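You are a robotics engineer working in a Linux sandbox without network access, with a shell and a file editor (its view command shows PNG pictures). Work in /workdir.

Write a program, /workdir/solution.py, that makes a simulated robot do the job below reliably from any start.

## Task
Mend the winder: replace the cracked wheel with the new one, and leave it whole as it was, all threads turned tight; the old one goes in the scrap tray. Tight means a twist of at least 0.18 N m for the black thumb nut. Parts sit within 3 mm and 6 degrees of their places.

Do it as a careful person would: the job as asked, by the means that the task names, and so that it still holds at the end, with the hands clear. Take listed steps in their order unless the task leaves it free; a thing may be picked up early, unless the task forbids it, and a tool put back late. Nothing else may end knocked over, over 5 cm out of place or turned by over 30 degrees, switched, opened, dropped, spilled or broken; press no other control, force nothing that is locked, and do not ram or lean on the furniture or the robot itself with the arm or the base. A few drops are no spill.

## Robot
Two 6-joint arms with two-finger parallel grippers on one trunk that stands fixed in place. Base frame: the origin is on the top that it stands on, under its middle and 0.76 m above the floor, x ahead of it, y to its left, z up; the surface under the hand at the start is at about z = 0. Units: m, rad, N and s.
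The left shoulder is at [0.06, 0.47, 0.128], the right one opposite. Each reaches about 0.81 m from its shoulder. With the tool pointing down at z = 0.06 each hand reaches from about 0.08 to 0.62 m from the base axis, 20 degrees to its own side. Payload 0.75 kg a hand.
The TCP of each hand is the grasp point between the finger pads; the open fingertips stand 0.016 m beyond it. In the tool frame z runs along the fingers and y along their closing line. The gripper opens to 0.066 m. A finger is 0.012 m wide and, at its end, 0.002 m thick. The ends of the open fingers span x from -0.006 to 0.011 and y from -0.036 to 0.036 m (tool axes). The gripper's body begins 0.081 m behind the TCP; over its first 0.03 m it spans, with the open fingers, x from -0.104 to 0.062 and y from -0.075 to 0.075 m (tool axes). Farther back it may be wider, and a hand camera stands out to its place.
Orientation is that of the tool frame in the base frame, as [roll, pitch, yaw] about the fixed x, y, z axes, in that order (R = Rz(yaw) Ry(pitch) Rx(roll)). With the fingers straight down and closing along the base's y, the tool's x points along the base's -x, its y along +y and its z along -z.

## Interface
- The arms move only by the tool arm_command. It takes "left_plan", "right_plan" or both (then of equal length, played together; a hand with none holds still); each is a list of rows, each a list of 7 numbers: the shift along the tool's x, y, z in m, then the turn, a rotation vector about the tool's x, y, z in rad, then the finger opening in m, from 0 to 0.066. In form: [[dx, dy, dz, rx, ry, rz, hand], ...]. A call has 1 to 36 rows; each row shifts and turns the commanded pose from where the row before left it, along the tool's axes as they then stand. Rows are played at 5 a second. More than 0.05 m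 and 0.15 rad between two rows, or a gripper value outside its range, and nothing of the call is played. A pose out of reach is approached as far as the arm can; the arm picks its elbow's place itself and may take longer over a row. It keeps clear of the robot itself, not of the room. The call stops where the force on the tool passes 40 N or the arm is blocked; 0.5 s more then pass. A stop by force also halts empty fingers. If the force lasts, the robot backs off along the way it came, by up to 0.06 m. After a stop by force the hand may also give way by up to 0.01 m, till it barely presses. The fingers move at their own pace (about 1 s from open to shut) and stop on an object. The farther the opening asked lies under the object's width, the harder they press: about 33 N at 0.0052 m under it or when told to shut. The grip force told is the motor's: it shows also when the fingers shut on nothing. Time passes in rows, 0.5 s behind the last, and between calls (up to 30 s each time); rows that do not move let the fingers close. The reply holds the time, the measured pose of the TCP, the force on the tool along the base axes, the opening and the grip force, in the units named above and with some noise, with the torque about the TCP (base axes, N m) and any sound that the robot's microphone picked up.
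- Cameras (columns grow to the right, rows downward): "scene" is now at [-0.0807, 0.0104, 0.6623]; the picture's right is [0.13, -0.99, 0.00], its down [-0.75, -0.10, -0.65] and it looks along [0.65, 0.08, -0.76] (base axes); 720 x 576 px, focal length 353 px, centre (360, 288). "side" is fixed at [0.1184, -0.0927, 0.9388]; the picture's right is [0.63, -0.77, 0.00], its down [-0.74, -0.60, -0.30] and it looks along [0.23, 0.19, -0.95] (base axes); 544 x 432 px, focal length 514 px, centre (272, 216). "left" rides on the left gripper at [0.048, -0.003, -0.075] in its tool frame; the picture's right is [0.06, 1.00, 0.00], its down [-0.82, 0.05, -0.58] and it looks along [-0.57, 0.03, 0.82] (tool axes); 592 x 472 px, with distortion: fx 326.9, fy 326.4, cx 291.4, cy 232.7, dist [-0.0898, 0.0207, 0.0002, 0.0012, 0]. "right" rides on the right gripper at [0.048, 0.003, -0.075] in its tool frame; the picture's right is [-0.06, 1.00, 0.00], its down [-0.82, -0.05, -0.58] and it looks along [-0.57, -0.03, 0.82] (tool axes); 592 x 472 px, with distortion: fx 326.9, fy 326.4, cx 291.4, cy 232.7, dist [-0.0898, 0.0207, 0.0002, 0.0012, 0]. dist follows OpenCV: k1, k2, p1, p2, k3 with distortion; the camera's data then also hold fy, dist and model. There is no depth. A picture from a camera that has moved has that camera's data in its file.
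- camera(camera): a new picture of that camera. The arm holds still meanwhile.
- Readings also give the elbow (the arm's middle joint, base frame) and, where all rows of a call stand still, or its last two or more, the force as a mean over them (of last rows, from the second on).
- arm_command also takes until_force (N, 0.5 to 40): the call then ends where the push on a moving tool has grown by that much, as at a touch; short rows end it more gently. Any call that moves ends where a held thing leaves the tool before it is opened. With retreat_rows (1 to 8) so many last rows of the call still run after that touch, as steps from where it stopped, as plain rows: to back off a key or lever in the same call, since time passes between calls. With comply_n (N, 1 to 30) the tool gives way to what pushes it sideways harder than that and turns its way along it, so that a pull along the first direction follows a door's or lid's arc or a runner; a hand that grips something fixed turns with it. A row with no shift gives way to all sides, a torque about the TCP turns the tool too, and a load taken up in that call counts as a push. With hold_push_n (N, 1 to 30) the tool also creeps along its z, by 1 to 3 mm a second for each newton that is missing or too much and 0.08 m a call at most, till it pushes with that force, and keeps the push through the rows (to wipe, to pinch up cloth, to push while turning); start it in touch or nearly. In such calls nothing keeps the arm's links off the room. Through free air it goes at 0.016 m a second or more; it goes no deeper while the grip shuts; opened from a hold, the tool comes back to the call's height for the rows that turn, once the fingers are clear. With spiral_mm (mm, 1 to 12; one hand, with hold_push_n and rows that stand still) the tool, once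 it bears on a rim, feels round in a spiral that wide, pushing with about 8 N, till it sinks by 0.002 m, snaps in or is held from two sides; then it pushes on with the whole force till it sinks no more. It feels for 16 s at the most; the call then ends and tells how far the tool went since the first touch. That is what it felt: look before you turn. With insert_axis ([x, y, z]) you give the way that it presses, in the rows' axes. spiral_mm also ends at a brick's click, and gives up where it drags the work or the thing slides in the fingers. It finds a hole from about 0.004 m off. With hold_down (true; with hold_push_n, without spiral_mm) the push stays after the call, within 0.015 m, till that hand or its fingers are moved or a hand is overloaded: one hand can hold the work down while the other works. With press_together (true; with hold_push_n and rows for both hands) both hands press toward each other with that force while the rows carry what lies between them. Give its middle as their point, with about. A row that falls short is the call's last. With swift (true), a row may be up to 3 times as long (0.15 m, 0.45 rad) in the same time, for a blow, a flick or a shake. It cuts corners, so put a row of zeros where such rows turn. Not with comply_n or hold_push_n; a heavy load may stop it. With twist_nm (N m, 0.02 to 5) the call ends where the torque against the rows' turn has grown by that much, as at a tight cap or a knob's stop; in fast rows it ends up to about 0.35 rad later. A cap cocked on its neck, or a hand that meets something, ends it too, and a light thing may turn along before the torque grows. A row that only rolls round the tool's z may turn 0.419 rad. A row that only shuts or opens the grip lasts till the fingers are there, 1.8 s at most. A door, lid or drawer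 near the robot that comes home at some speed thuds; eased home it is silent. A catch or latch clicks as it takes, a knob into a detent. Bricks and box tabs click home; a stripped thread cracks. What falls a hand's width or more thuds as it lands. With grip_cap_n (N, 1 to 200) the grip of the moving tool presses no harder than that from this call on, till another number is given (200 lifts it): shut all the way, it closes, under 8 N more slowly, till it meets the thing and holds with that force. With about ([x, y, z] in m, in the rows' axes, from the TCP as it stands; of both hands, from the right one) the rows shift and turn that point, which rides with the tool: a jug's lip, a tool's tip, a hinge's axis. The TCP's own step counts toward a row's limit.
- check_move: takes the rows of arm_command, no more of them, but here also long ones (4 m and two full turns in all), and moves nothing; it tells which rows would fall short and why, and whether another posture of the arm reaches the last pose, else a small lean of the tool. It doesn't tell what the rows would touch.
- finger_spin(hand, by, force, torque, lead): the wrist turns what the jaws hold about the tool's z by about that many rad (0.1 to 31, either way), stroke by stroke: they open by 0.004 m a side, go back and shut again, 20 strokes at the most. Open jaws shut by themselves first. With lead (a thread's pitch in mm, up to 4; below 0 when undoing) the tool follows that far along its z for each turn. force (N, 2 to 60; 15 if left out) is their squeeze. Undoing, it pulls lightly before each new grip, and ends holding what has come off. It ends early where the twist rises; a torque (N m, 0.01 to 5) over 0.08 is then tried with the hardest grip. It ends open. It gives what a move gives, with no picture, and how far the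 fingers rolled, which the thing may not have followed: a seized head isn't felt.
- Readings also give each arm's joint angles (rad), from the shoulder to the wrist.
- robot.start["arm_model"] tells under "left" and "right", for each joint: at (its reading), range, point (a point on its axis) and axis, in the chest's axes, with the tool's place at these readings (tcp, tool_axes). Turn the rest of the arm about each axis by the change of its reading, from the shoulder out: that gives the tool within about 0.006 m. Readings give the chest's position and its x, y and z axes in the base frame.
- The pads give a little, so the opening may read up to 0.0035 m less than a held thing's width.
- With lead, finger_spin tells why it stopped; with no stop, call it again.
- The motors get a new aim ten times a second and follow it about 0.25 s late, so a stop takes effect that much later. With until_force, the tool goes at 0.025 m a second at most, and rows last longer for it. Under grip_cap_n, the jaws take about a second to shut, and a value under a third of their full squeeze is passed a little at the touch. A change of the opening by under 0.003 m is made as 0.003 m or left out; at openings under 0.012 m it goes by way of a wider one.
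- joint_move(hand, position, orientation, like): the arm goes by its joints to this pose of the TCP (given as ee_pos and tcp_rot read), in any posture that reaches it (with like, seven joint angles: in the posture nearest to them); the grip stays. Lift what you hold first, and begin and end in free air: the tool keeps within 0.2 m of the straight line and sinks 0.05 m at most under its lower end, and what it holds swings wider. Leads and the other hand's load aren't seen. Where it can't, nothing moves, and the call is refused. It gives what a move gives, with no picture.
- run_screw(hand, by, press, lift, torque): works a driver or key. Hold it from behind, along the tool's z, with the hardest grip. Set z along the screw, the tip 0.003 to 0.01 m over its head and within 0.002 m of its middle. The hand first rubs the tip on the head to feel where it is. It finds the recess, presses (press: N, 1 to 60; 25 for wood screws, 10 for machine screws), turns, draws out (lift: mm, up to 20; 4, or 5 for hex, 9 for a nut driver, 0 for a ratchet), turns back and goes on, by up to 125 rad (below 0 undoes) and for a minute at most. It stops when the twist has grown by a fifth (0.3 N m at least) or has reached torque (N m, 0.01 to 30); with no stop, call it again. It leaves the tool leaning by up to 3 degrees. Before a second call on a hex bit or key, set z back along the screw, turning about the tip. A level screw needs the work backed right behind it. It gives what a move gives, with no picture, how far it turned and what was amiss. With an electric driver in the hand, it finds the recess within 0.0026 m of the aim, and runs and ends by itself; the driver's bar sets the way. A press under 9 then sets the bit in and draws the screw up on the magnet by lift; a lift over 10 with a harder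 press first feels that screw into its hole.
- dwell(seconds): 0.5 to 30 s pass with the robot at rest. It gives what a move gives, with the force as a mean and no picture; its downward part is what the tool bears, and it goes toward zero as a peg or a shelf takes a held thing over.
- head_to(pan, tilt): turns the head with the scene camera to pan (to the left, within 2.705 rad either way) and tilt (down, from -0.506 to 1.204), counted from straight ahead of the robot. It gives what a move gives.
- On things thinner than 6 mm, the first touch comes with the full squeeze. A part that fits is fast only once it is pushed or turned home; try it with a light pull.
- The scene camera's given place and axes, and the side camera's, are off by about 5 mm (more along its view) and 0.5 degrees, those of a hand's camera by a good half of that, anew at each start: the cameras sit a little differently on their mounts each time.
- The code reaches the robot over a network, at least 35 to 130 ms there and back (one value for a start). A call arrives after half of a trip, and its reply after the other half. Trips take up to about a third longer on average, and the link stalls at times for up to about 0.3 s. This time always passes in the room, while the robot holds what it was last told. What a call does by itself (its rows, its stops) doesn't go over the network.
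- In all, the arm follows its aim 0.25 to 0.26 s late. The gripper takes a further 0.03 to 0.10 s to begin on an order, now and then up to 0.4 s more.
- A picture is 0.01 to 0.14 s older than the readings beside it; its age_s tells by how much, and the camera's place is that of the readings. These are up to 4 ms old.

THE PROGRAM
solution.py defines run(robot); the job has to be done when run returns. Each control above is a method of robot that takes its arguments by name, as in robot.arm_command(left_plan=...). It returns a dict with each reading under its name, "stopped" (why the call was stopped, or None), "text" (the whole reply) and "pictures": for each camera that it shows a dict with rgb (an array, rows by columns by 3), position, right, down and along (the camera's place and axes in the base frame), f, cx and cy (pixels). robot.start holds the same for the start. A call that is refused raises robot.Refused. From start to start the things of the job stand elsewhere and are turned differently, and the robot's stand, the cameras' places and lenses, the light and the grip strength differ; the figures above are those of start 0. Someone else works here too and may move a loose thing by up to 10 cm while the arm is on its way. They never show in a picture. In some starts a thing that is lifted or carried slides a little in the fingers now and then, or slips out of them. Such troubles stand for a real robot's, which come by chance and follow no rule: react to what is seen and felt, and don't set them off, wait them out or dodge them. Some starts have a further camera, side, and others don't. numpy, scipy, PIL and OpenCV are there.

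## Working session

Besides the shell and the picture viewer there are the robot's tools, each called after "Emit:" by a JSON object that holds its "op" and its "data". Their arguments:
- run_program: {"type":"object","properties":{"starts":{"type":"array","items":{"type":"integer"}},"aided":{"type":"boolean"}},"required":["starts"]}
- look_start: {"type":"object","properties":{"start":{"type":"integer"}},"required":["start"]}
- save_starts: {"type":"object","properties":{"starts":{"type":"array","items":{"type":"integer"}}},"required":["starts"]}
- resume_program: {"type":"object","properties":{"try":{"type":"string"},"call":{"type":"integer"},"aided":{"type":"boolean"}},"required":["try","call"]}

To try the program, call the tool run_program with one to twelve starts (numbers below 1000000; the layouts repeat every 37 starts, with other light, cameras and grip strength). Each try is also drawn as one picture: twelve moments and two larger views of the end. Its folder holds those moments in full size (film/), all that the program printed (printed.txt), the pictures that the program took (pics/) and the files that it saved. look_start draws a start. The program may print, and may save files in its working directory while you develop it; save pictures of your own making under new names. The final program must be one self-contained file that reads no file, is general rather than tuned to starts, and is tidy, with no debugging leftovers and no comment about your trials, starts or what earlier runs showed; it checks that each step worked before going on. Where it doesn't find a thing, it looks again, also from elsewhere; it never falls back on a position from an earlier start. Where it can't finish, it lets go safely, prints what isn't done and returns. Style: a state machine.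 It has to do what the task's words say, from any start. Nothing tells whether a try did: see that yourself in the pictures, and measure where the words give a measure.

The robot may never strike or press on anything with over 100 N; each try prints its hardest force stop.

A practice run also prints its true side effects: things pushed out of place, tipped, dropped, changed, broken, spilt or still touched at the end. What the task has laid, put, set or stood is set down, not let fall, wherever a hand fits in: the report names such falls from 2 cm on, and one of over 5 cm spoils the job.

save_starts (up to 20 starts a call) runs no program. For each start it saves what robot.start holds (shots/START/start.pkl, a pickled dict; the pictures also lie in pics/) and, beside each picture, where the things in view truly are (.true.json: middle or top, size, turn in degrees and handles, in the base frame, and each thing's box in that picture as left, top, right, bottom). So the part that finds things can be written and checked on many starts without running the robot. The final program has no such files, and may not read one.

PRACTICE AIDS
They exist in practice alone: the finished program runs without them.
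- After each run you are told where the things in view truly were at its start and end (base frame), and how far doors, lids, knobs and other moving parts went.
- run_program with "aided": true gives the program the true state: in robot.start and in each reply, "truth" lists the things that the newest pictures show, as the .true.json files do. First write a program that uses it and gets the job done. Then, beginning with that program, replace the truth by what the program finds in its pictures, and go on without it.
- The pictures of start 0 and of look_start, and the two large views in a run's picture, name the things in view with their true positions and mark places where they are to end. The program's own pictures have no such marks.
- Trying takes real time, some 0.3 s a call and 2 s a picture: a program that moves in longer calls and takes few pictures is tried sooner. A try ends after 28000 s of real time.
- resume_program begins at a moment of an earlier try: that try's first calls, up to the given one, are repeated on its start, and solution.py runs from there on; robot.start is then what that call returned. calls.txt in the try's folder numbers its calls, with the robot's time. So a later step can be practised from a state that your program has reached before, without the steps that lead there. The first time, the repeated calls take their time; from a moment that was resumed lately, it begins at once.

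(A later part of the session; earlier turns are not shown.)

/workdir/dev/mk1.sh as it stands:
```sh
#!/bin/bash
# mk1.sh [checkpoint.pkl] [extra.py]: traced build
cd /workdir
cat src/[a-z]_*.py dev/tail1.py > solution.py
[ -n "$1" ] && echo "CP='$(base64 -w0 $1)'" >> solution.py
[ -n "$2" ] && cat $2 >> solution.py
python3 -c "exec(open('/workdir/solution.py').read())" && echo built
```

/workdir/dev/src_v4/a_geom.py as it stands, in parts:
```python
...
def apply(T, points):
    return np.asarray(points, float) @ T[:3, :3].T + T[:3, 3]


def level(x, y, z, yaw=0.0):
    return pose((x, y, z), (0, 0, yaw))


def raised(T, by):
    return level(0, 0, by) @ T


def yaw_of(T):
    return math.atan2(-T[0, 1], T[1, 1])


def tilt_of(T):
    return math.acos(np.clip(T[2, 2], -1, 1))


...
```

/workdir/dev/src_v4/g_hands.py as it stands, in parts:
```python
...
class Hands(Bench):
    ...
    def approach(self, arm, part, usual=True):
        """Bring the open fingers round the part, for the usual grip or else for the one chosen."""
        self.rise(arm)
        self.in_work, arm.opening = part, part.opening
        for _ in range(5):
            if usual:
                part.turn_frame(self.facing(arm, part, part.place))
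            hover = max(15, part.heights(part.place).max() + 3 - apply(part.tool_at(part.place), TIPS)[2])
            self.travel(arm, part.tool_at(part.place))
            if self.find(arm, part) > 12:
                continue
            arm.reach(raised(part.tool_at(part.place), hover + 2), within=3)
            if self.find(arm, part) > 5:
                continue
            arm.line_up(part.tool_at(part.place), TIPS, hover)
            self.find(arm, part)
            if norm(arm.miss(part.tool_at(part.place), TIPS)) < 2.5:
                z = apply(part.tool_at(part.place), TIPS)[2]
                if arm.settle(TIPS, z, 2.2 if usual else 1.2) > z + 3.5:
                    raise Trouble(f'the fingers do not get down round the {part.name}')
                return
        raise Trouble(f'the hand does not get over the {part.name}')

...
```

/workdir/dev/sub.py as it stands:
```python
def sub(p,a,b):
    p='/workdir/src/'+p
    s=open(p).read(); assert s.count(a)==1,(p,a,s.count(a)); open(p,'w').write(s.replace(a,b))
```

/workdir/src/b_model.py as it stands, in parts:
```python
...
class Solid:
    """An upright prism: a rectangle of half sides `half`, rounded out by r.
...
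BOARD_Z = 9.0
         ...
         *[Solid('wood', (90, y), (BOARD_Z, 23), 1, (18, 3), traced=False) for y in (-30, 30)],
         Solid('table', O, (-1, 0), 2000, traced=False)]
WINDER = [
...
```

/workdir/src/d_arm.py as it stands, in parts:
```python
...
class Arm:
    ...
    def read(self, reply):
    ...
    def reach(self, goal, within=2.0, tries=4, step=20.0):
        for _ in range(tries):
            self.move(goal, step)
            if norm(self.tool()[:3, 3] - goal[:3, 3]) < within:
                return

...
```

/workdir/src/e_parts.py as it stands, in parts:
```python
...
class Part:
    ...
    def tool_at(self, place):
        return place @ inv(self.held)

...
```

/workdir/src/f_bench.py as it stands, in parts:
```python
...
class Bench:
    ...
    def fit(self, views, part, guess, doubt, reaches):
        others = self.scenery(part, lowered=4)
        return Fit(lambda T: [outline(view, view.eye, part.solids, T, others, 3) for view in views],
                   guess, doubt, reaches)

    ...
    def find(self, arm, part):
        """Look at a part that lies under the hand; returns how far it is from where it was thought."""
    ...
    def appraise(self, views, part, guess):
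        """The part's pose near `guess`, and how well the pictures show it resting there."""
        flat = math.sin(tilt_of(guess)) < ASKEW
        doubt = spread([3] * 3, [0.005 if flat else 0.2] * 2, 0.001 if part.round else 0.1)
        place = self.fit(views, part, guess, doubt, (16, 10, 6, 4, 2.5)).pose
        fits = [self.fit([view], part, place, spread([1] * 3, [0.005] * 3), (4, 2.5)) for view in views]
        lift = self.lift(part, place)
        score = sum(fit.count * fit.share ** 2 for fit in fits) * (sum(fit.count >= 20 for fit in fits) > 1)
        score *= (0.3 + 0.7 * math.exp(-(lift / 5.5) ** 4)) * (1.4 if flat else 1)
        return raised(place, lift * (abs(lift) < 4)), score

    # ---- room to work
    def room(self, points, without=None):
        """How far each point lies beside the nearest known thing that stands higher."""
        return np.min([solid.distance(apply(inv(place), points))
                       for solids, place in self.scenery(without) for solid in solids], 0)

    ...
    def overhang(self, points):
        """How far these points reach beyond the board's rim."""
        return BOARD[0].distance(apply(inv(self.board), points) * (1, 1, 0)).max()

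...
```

```bash
cd /workdir; cat src/h_job.py; cat dev/tail1.py
```

```text
# ---------------------------------------------------------------- the job

SETBACKS = 12
STEPS = dict(undo_nuts='undoing the thumb nuts', lift_bridge='lifting the bridge off',
             scrap_wheel='putting the cracked wheel in the scrap tray', fit_wheel='fitting the new wheel',
             fit_bridge='putting the bridge back', screw_nuts='tightening the thumb nuts',
             withdraw='drawing the hands back')


class Job(Hands):
    """The state machine. Each state does what is still to do of its step and names the next state.

    After a setback it goes through recover, survey, search and tidy back to the step at hand.
    """

    def __init__(self, robot):
        super().__init__(robot)
        self.step, self.tight, self.setbacks = 'undo_nuts', [], 0

    def run(self, state='survey'):
        while state != 'done':
            if state in STEPS:
                self.step = state
            state = self.attempt(getattr(self, state)) or ('recover' if self.setbacks <= SETBACKS else 'give_up')

    def attempt(self, action, *arguments):
        try:
            return action(*arguments)
        except (Trouble, self.robot.Refused, np.linalg.LinAlgError) as trouble:
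            print(f'Setback in {action.__name__}: {trouble}.')
            self.setbacks += 1
            return None

    def survey(self):
        """Find the winder and the bare board in the scene picture, with the arms out of the way."""
        for arm in sorted(self.arms, key=lambda arm: arm is not self.active):
            self.rest(arm)
        view = self.overview()
        for pan, tilt in ((0, 0.95), (0.5, 0.9), (-0.5, 0.9), (0, 0.7)):
            if view is None:
                self.robot.head_to(pan=pan, tilt=tilt)
                view = self.overview()
        if view is None:
            raise Trouble('the winder is not to be seen')
        winder = view.place @ inv(view.eye)
        shift = np.eye(4) if self.scene is None else self.scene.eye @ inv(self.scene.place) @ winder
        if norm(shift[:2, 3]) + 150 * abs(yaw_of(shift)) > 6:
            for part in self.parts:
                part.lost |= not (part.seated or part.arm)
        for arm in self.arms:
            arm.assume_winder(winder)
        self.scene = view
        self.chart_board()
        for part in self.parts:
            if part.place is None:
                for place in self.candidates(view, part)[:1]:
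                    part.put(place)
        return 'search'

    def search(self):
        """Empty the hands and find whatever is missing."""
        for part in self.parts:
            if part.arm:
                self.lay_down(part)
        for part in self.parts:
            if part.lost:
                self.hunt(part)
        return 'tidy'

    def tidy(self):
        """Stand whatever lies awkwardly upright on the board."""
        for part in self.parts:
            for _ in range(4):
                if self.awkward(part):
                    self.retrieve(part)
                    self.hunt(part)
            if self.awkward(part):
                raise Trouble(f'the {part.name} does not come to stand upright')
        return self.step

    def undo_nuts(self):
        for nut in self.nuts:
            if nut.seated:
                arm = self.hand_for(*(each.seat for each in self.nuts), self.tray.place)
                self.approach(arm, nut)
                self.unscrew(arm, nut)
                self.park(nut)
        return 'lift_bridge'

    def lift_bridge(self):
        if self.bridge.seated:
            self.take(self.hand_for(self.bridge.seat), self.bridge)
            self.park(self.bridge)
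        return 'scrap_wheel'

    def scrap_wheel(self):
        if self.in_tray(self.old):
            return 'fit_wheel'
        self.fetch(self.old, self.tray.place)
        arm = self.old.arm
        for _ in range(4):
            # Turned toward a corner of the tray, the camera sees two of its walls.
            place = self.facing(arm, self.old, raised(self.tray.place, 4), np.arange(1, 8, 2) * math.pi / 4)
            self.travel(arm, self.old.tool_at(place))
            if self.find(arm, self.tray) > 10:
                continue
            arm.move(raised(self.old.tool_at(place), 32))
            if self.find(arm, self.tray) > 10:
                continue
            self.set_down(self.old, place)
            self.find(arm, self.old)
            self.find(arm, self.tray)
            if self.in_tray(self.old):
                return 'fit_wheel'
            break
        raise Trouble('the scrap tray does not stay in place')

    def fit_wheel(self):
        if not self.new.seated:
            self.fetch(self.new, self.new.seat)
            self.slide_home(self.new)
        return 'fit_bridge'

    def fit_bridge(self):
        if not self.bridge.seated:
            self.fetch(self.bridge, self.bridge.seat)
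            self.slide_home(self.bridge)
        return 'screw_nuts'

    def screw_nuts(self):
        for nut in self.nuts:
            if nut in self.tight:
                continue
            if nut.seated:
                arm = self.hand_for(nut.seat)
                self.approach(arm, nut)
            else:
                self.fetch(nut, nut.seat)
                arm = nut.arm
                self.slip_on(nut)
                arm.sink(nut.held[:3, 3], nut.seat[2, 3] + THREAD, press=2)
                self.let_go(nut, seated=True)
                nut.place = raised(nut.seat, THREAD)
            self.screw_down(arm, nut)
            self.check_seat(arm, nut)
            self.tight.append(nut)
        return 'withdraw'

    def withdraw(self):
        if self.active:
            self.rest(self.active)
        print('The winder is mended and the cracked wheel lies in the scrap tray.')
        return 'done'

    def recover(self):
        """Free the hands from whatever they touch, and doubt the place of the part in work."""
        for arm in self.arms:
            self.ease(arm)
        if self.in_work and not self.in_work.arm and self.in_work not in self.tight:
            self.in_work.lost = True
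        self.in_work = None
        return 'survey'

    def ease(self, arm):
        """Stop pressing, and open the fingers unless they still carry a part."""
        part = self.carried(arm)
        if part:
            arm.play(arm.rows_bearing() + arm.rows_still(3))
            if arm.gap < part.width - 4:
                part.put(part.pose())
                part.lost = True
        elif arm.opening < 28:
            arm.grip(min(max(arm.gap + 9, 28), 66))

    def give_up(self):
        """Set down what is held, draw the hands back and tell what is left to do."""
        for arm in sorted(self.arms, key=lambda arm: arm is not self.active):
            self.attempt(self.ease, arm)
            for way in (self.lay_down, self.lower):
                if self.carried(arm):
                    self.attempt(way, self.carried(arm))
            self.attempt(self.rest, arm)
        print('Not done: ' + ', '.join(list(STEPS.values())[list(STEPS).index(self.step):]) + '.')
        return 'done'

    def lower(self, part):
        """Let the part down onto whatever is under it."""
        for _ in range(40):
            z = part.arm.height() - 8
            if part.arm.sink(TIPS, z, press=4) > z + 5:
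                break
        self.let_go(part)


def run(robot):
    Job(robot).run()


import pickle, io, base64
np.set_printoptions(precision=1, suppress=True, linewidth=200)
CP = None
TR = []
class Rec:
    def __init__(s, robot): s.r=robot; s.start=robot.start; s.Refused=robot.Refused; s.log=[]; s.n0=0; s.t=0; s.depth=0
    def __getattr__(s, n):
        def f(**k):
            try: r=getattr(s.r,n)(**k)
            except s.Refused as e:
                s.log.append((n,k,str(e))); note('REFUSED',n,e); raise
            s.t=r.get('t',s.t)
            s.log.append((n,k,{**r,'pictures':{c:{**p,'rgb':cv2.imencode('.png',p['rgb'])[1] if not isinstance(s.r,Replay) else None} for c,p in r.get('pictures',{}).items()}}))
            extra=[l for l in r['text'].split('\n') if n!="camera" and "joints allow" not in l and "stops so far" not in l and not l.startswith(('left_','right_','chest','head','t:'))]
            if r['stopped'] or extra: note('!!',n,r['stopped'],extra)
            return r
        return f
    def n(s): return s.n0+len(s.log)
    def dump(s,name,obj):
        class P(pickle.Pickler):
            def persistent_id(p,o):
                if o is s: return 'ROBOT'
                if isinstance(o,type) and globals().get(o.__name__) is o and o.__module__==Rec.__module__: return o.__name__
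                if isinstance(o,list):
                    for k in ('NUT','BRIDGE','TRAY','TRAY_SHELL','WINDER','BOARD'):
                        if globals().get(k) is o: return k
                return None
        if not isinstance(s.r,Replay):
            with open(f'cp_{s.n():03d}_{name}.pkl','wb') as f: P(f).dump((s.n(),name,obj))
    def load(s,data):
        class U(pickle.Unpickler):
            def persistent_load(u,k): return s if k=='ROBOT' else globals()[k]
        s.n0,name,obj=U(io.BytesIO(base64.b64decode(data))).load(); return name,obj
class Replay:
    class Refused(Exception): pass
    class End(BaseException): pass
    def __init__(s,path): s.start,s.log,s.cp=pickle.load(open(path,'rb')); s.i=0
    def __getattr__(s,n):
        def f(**k):
            if s.i>=len(s.log) or s.log[s.i][0]!=n: raise Replay.End()
            r=s.log[s.i][2]; s.i+=1
            if isinstance(r,str): raise s.Refused(r)
            return {**r,'pictures':{c:{**p,'rgb':cv2.imdecode(p['rgb'],1)} for c,p in r['pictures'].items()}}
        return f
def note(*a):
    TR.append(f'{R.n():4d} {R.t:5.0f} '+' '*R.depth+' '.join(str(x) for x in a))
def show(x):
    if isinstance(x,np.floating): x=float(x)
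    if isinstance(x,Part): return x.name
    if isinstance(x,Arm): return x.side
    if isinstance(x,np.ndarray) and x.shape==(4,4): return f'{x[:3,3]}/{yaw_of(x):.2f}'+(f'/t{math.degrees(tilt_of(x)):.0f}' if tilt_of(x)>0.01 else '')
    if isinstance(x,float): return f'{x:.2f}'
    if isinstance(x,(View,list,tuple,np.ndarray)): return ''
    return str(x)
def traced(cls,name,after=None,before=True):
    f=getattr(cls,name)
    def g(self,*a,**k):
        n0=R.n()
        if before: note(name,*map(show,a)); R.depth+=1
        try: r=f(self,*a,**k)
        except Trouble as e:
            if not getattr(e,'told',0): note('TROUBLE in',name,e); e.told=1
            raise
        finally: R.depth-=before
        if after:
            t=after(self,r,R.n()-n0,*a)
            if t: note(name+':',t)
        return r
    setattr(cls,name,g)
def where(a): 
    T=a.tool(); return f'tip {apply(T,TIPS)} yaw {yaw_of(T):.2f} tilt {180-math.degrees(tilt_of(T)):.1f} gap {a.gap:.1f}'
LAST=[]
_fit=Fit.__init__
def fit_init(self,*a,**k): _fit(self,*a,**k); LAST.append(self)
Fit.__init__=fit_init
def fits():
    t=' '.join(f'{f.share:.2f}/{f.count}' for f in LAST); LAST.clear(); return t
_look=Bench.look
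VIEWS={}
def look(self,arm):
    LAST.clear(); before=arm.tool()
    try: v=_look(self,arm)
    except Trouble: note('look failed',fits()); raise
    p=self.carried(arm)
    note('look',fits(),'jump',arm.tool()[:3,3]-before[:3,3],where(arm),*([] if not p else ['held',p.held[:3,3]-(2,0,TIP+p.grip),np.degrees(turn_of(p.held@DOWN))]))
    if isinstance(R.r,Replay): v.scenery=self.scenery(); VIEWS[R.n()]=v
    return v
Bench.look=look
traced(Bench,'sight',lambda s,r,n,v,p,g,*a:f'{p.name} {fits()} {show(r.pose)} from {show(g)}',False)
traced(Bench,'sight_fingers',lambda s,r,n,arm,*a:f'{arm.side} {arm.fingers_known} {fits()} {arm.errors[arm.MOUNT][:3]}',False)
traced(Bench,'candidates',lambda s,r,n,v,p,*a:f'{p.name} {[show(x) for x in r]}',False)
traced(Bench,'overview',lambda s,r,n:fits()+' '+(show(r.place@inv(r.eye)) if r else 'none'),False)
traced(Bench,'free_places',lambda s,r,n,*a:f'{len(r)} '+show(r[0]),False)
APP=[]
traced(Bench,'appraise',lambda s,r,n,*a:(APP.append(r),LAST.clear()) and None,False)
def located(s,r,n,views,p,c):
    t=' | '.join(f'{sc:.0f} {show(T)}' for T,sc in sorted(APP,key=lambda a:-a[1])[:4]); APP.clear()
    return f'{p.name} round {np.array(c)} -> {show(r)} :: {t}'
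traced(Bench,'locate',located,False)
traced(Bench,'best_reach',lambda s,r,n,arm,p,o:f'{arm.side} {len(o)} options, least {min([x[0] for x in o]+[99]):.2f} -> '+' '.join(show(x) for x in r),False)
for m in HAND_METHODS if 'HAND_METHODS' in globals() else ('calibrate','rest','approach','carry_off','set_down','slip_on','slide_home','check_seat','unscrew','screw_down','let_go','hunt','retrieve','lay_down'):
    if hasattr(Hands,m): traced(Hands,m)
traced(Hands,'close',lambda s,r,n,arm,*a:where(arm)+f' roll {arm.roll():.2f} M {arm.twist():.2f}',False)
traced(Arm,'twist',lambda s,r,n:(f'{r:.2f} roll {s.roll():.2f} '+where(s)) if r>0.1 else None,False)
traced(Arm,'line_up',lambda s,r,n,g,p,h,*a:f'{n} calls miss {s.miss(g,p)} h {s.height(p)-apply(g,p)[2]:.1f}',False)
traced(Arm,'sink',lambda s,r,n,p,z,*a:f'to {z:.1f} at {apply(s.tool(),p)}',False)
traced(Arm,'rub',lambda s,r,n,p,t,rad:f'{rad} at {apply(s.tool(),p)}',False)
def state(name):
    f=getattr(Job,name)
    def g(self):
        R.dump(name,self); note('=====',name); return f(self)
    g.__name__=name
    setattr(Job,name,g)
for m in ('survey','undo_nuts','lift_bridge','scrap_wheel','fit_wheel','fit_bridge','screw_nuts','search','tidy','withdraw','recover','give_up'):
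    if hasattr(Job,m): state(m)
_run=run
def run(robot):
    global R
    R=Rec(robot)
    try:
        cp=robot.cp if isinstance(robot,Replay) else CP
        if cp:
            name,job=R.load(cp); job.run(name)
        else: _run(R)
    finally:
        if not isinstance(robot,Replay):
            open('trace.txt','w').write('\n'.join(TR)+'\n')
            pickle.dump((robot.start,R.log,CP),open('log.pkl','wb'))
```

```bash
cd /workdir; cat dev/t28.py; ls cases | wc -l; ls cases | sed 's/_[0-9]*\.pkl//' | sort | uniq -c; cat dev/lc.py; cat dev/odd.py
```

```text
import sys,time
exec(open('lc.py').read())
DBG=[]
_ap=Bench.appraise
def ap(s,v,p,g):
    T,sc=_ap(s,v,p,g); DBG.append((sc,T,g,[],s.lift(p,T))); return T,sc
Bench.appraise=ap
for f in sys.argv[1:]:
  for c in pickle.load(open(f'cases/{f}.pkl','rb')):
    if c["centre"][0]>400 or not any(k in c["name"] for k in __import__("os").environ.get("K","nut,wheel,bridge").split(",")): continue
    b,vs,p=bench(c); DBG.clear(); t=time.time()
    if p.place is not None and p.place[0,3]>400: p.place=None
    r=b.locate(vs,p,c['centre'])
    mid=lambda T: apply(T,(0,0,p.points[:,2].max()/2))
    print(c['call'],c['name'],c['centre'].round(),f'{time.time()-t:.0f}s','true',*[f'{a}t{b_}' for a,b_ in truth(c)],'' if r is not None else 'NONE')
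    D=sorted(DBG,key=lambda d:-d[0]); shown=[]
    for s,T,g,fs,sup in D:
        if any(norm(mid(T)-mid(U))<3 and T[:3,2]@U[:3,2]>.97 for U in shown) or (shown and s<20): continue
        shown.append(T); print(f'      {s:.0f} {mid(T)} t{math.degrees(tilt_of(T)):.0f} lift {sup:.1f}',' '.join(f'{a}/{b_}' for a,b_ in fs),'' if b.vacant(p,T) else 'twin')
        if len(shown)==2: break
0
"""offline locate cases"""
import pickle,glob
exec(''.join(open(f).read() for f in sorted(glob.glob('/workdir/src/[a-z]_*.py'))),globals())
np.set_printoptions(precision=1, suppress=True, linewidth=200)
def show(x): return 'None' if x is None else f'{x[:3,3]}/{yaw_of(x):.2f}/t{math.degrees(tilt_of(x)):.0f}'
def bench(c):
    class Rb: start=None
    A=globals()['Arm']; globals()['Arm']=lambda *a:None
    b=Bench(None); globals()['Arm']=A; b.board=c['board']
    for p,(n,pl,lost,seated) in zip(b.parts,c['parts']):
        p.put(pl,seated); p.lost=lost
    vs=[]
    for d in c['views']:
        v=View.__new__(View); v.__dict__.update(d); v.rgb=v.rgb.astype(np.float32); vs.append(v)
    return b,vs,next(p for p in b.parts if p.name==c['name'])
def truth(c):
    w=[x for x in c['truth'] if 'spindle' in x['name']]
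    key=c['name'] if 'wheel' in c['name'] else c['name'].split()[-1]
    t={x['name']:x for x in c['truth'] if key in x['name']}
    if not w: return [(n,x['centre'],x.get('tilt')) for n,x in t.items()]
    o=np.array(w[0]['centre'])*1000-(0,-33,46)
    return [(np.array(x['centre'])*1000-o,x.get('tilt')) for x in t.values()]
def bright(v): return np.clip(255*(v.rgb/np.percentile(v.rgb,99.5))**0.7,0,255).astype(np.uint8)[:,:,::-1].copy()
def sheet(ims,cols,out='/workdir/dev/a.png'):
    ims=list(ims)
    while len(ims)%cols: ims.append(ims[0]*0)
    cv2.imwrite(out,np.vstack([np.hstack(ims[i:i+cols]) for i in range(0,len(ims),cols)]))
def sights(pat='*'):
    for f in sorted(glob.glob(f'/workdir/dev/sights/{pat}.pkl')):
        for c in pickle.load(open(f,'rb')):
            c['views']=[{**c['view'],'rgb':cv2.imdecode(c['view']['rgb'],1),'free':cv2.imdecode(c['view']['free'],0)}]
            yield c
import sys,re,glob,numpy as np
for d in sys.argv[1:]:
  for run in sorted(glob.glob(f'/workdir/runs/{d}*')):
    held=None; W=[]; out=[]; prev=None
    try: lines=open(run+'/trace.txt').read().split('\n')
    except FileNotFoundError: continue
    for l in lines:
        v=[np.array(x.split(),float) for x in re.findall(r'\[([-\d. ]+)\]',l)]
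        fs=[(float(a),int(b)) for a,b in re.findall(r' (\d\.\d\d)/(\d+)(?= )',l)]
        odd='TROUBLE' in l or '!!' in l or 'REFUSED' in l or 'failed' in l or 'locate:' in l or 'best_reach' in l
        if 'carry_off' in l: held=None
        if ' look ' in l and 'failed' not in l:
            if 'held' in l:
                h=np.r_[v[2],v[3]]
                if held is not None and np.abs(h-held).max()>2.5 or np.abs(v[2]).max()>5.5 or max(fs[:2])[0]<0.6: odd=True
                held=h; fs=fs[2:]
            W.append(max(fs))
            if np.abs(v[0]).max()>4 and 'gap 6' not in l: odd=True
        if 'sight:' in l:
            if prev!=l.split()[0] and (fs[0][0]<0.62 or np.abs(v[0]-v[1]).max()>4.5): odd=True
            prev=l.split()[0]
        if 'line_up' in l and int(l.split()[3])>7: odd=True
        if 'rub:' in l and ' 3 at' not in l: odd=True
        if odd and 'joints allow' not in l: out.append(l[:200])
    W=np.array(W); W=W[W[:,1]>0]
    print('##',run.split('/')[-1],'winder shares',np.percentile(W[:,0],[0,5,50]).round(2),'counts',np.percentile(W[:,1],[0,50]))
    for l in out: print(l)ls: cannot access 'cases': No such file or directory
ls: cannot access 'cases': No such file or directory
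```

```bash
cd /workdir/dev; ls cases sights; cat > /tmp/e1.py <<'EOF'
exec(open('/workdir/dev/sub.py').read())
sub('b_model.py',"""         Solid('table', O,""","""         Solid('steel', (-46, -185), (BOARD_Z, 25), 2.5, traced=False),
         Solid('table', O,""")
sub('g_hands.py',"""            if self.find(arm, part) > 12:
                continue
            arm.reach(raised(part.tool_at(part.place), hover + 2), within=3)""","""            if usual and self.find(arm, part) > 12:
                continue
            arm.reach(raised(part.tool_at(part.place), hover + 2), within=3)""")
sub('f_bench.py',"""        place = self.fit(views, part, guess, doubt, (16, 10, 6, 4, 2.5)).pose
        fits =""","""        place = self.fit(views, part, guess, doubt, (16, 10, 6, 4, 2.5)).pose
        if not (flat or part.round) and tilt_of(place) < 0.6:
            lying = level(*place[:2, 3], BOARD_Z, yaw_of(place))
            points = apply(raised(lying, 1), part.points)
            if self.room(points, part).min() > 0 > self.overhang(points):  # it has nothing to lean on
                return self.appraise(views, part, lying)
        fits =""")
EOF
python3 /tmp/e1.py; K=bridge python3 t28.py $(ls cases | sed 's/.pkl//') 2>&1 | cut -c1-150 | head -70
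```

```text
cases:
021_start8.pkl
023_start40.pkl
023_start41.pkl
024_start42.pkl

sights:
021_start26.pkl
021_start28.pkl
021_start32.pkl
021_start33.pkl
021_start8.pkl
023_start41.pkl
024_start40.pkl
182 bridge [-88.  30.] 19s true 
      786 [-87.1  32.2  13.4] t0 lift 0.0  
      287 [-86.6  32.4  17.7] t26 lift 0.0  
556 bridge [-73.  25.] 21s true [-74.  24.  13.]t0 
      424 [-73.1  25.1  13.5] t0 lift 0.0  
      150 [-70.8   0.3  13.3] t0 lift 0.0  
272 bridge [-73.  -1.] 19s true [-81.  -6.  13.]t0 
      334 [-80.8  -5.   13. ] t0 lift 0.0  
      91 [-86.7  18.5  13.1] t0 lift 0.0  
342 bridge [ -38. -156.] 19s true [ -40. -157.   13.]t0 
      867 [ -40.1 -156.8   13.2] t0 lift 0.0  
      260 [ -23.8 -157.    13.2] t0 lift 0.0  
405 bridge [  -3. -156.] 17s true [  -2. -157.   13.]t0 
      821 [  -2.3 -156.4   13.4] t0 lift 0.0  
      285 [  15.  -156.5   13.3] t0 lift 0.0  
501 bridge [ -9. -35.] 17s true [ -5. -61.  33.]t90 
      78 [ -4.3 -61.   41.7] t100 lift -7.0  
      72 [ -6.9 -59.3  40.5] t99 lift -6.0  
539 bridge [-91.  21.] 18s true [-80.  15.  13.]t0 
      254 [-79.7  16.6  13.4] t0 lift 0.0  
      188 [-81.1  16.3  19.2] t125 lift 0.0  
556 bridge [-79.  16.] 16s true [-80.  15.  13.]t0 
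      253 [-79.4  15.6  13.3] t0 lift 0.0  
      144 [-79.6  30.6  13.1] t0 lift 0.0  
586 bridge [121. 197.] 16s true [119. 197.  13.]t0 
      233 [121.2 196.4  17.5] t0 lift -4.5  
      142 [122.  218.3  16.5] t17 lift 0.0  
603 bridge [123. 197.] 18s true [119. 197.  13.]t0 
      298 [120.7 197.   13.5] t0 lift 0.0  
      276 [120.6 197.   17. ] t0 lift -4.0  
```

```bash
cd /workdir; dev/mk1.sh
```

```text
built
```

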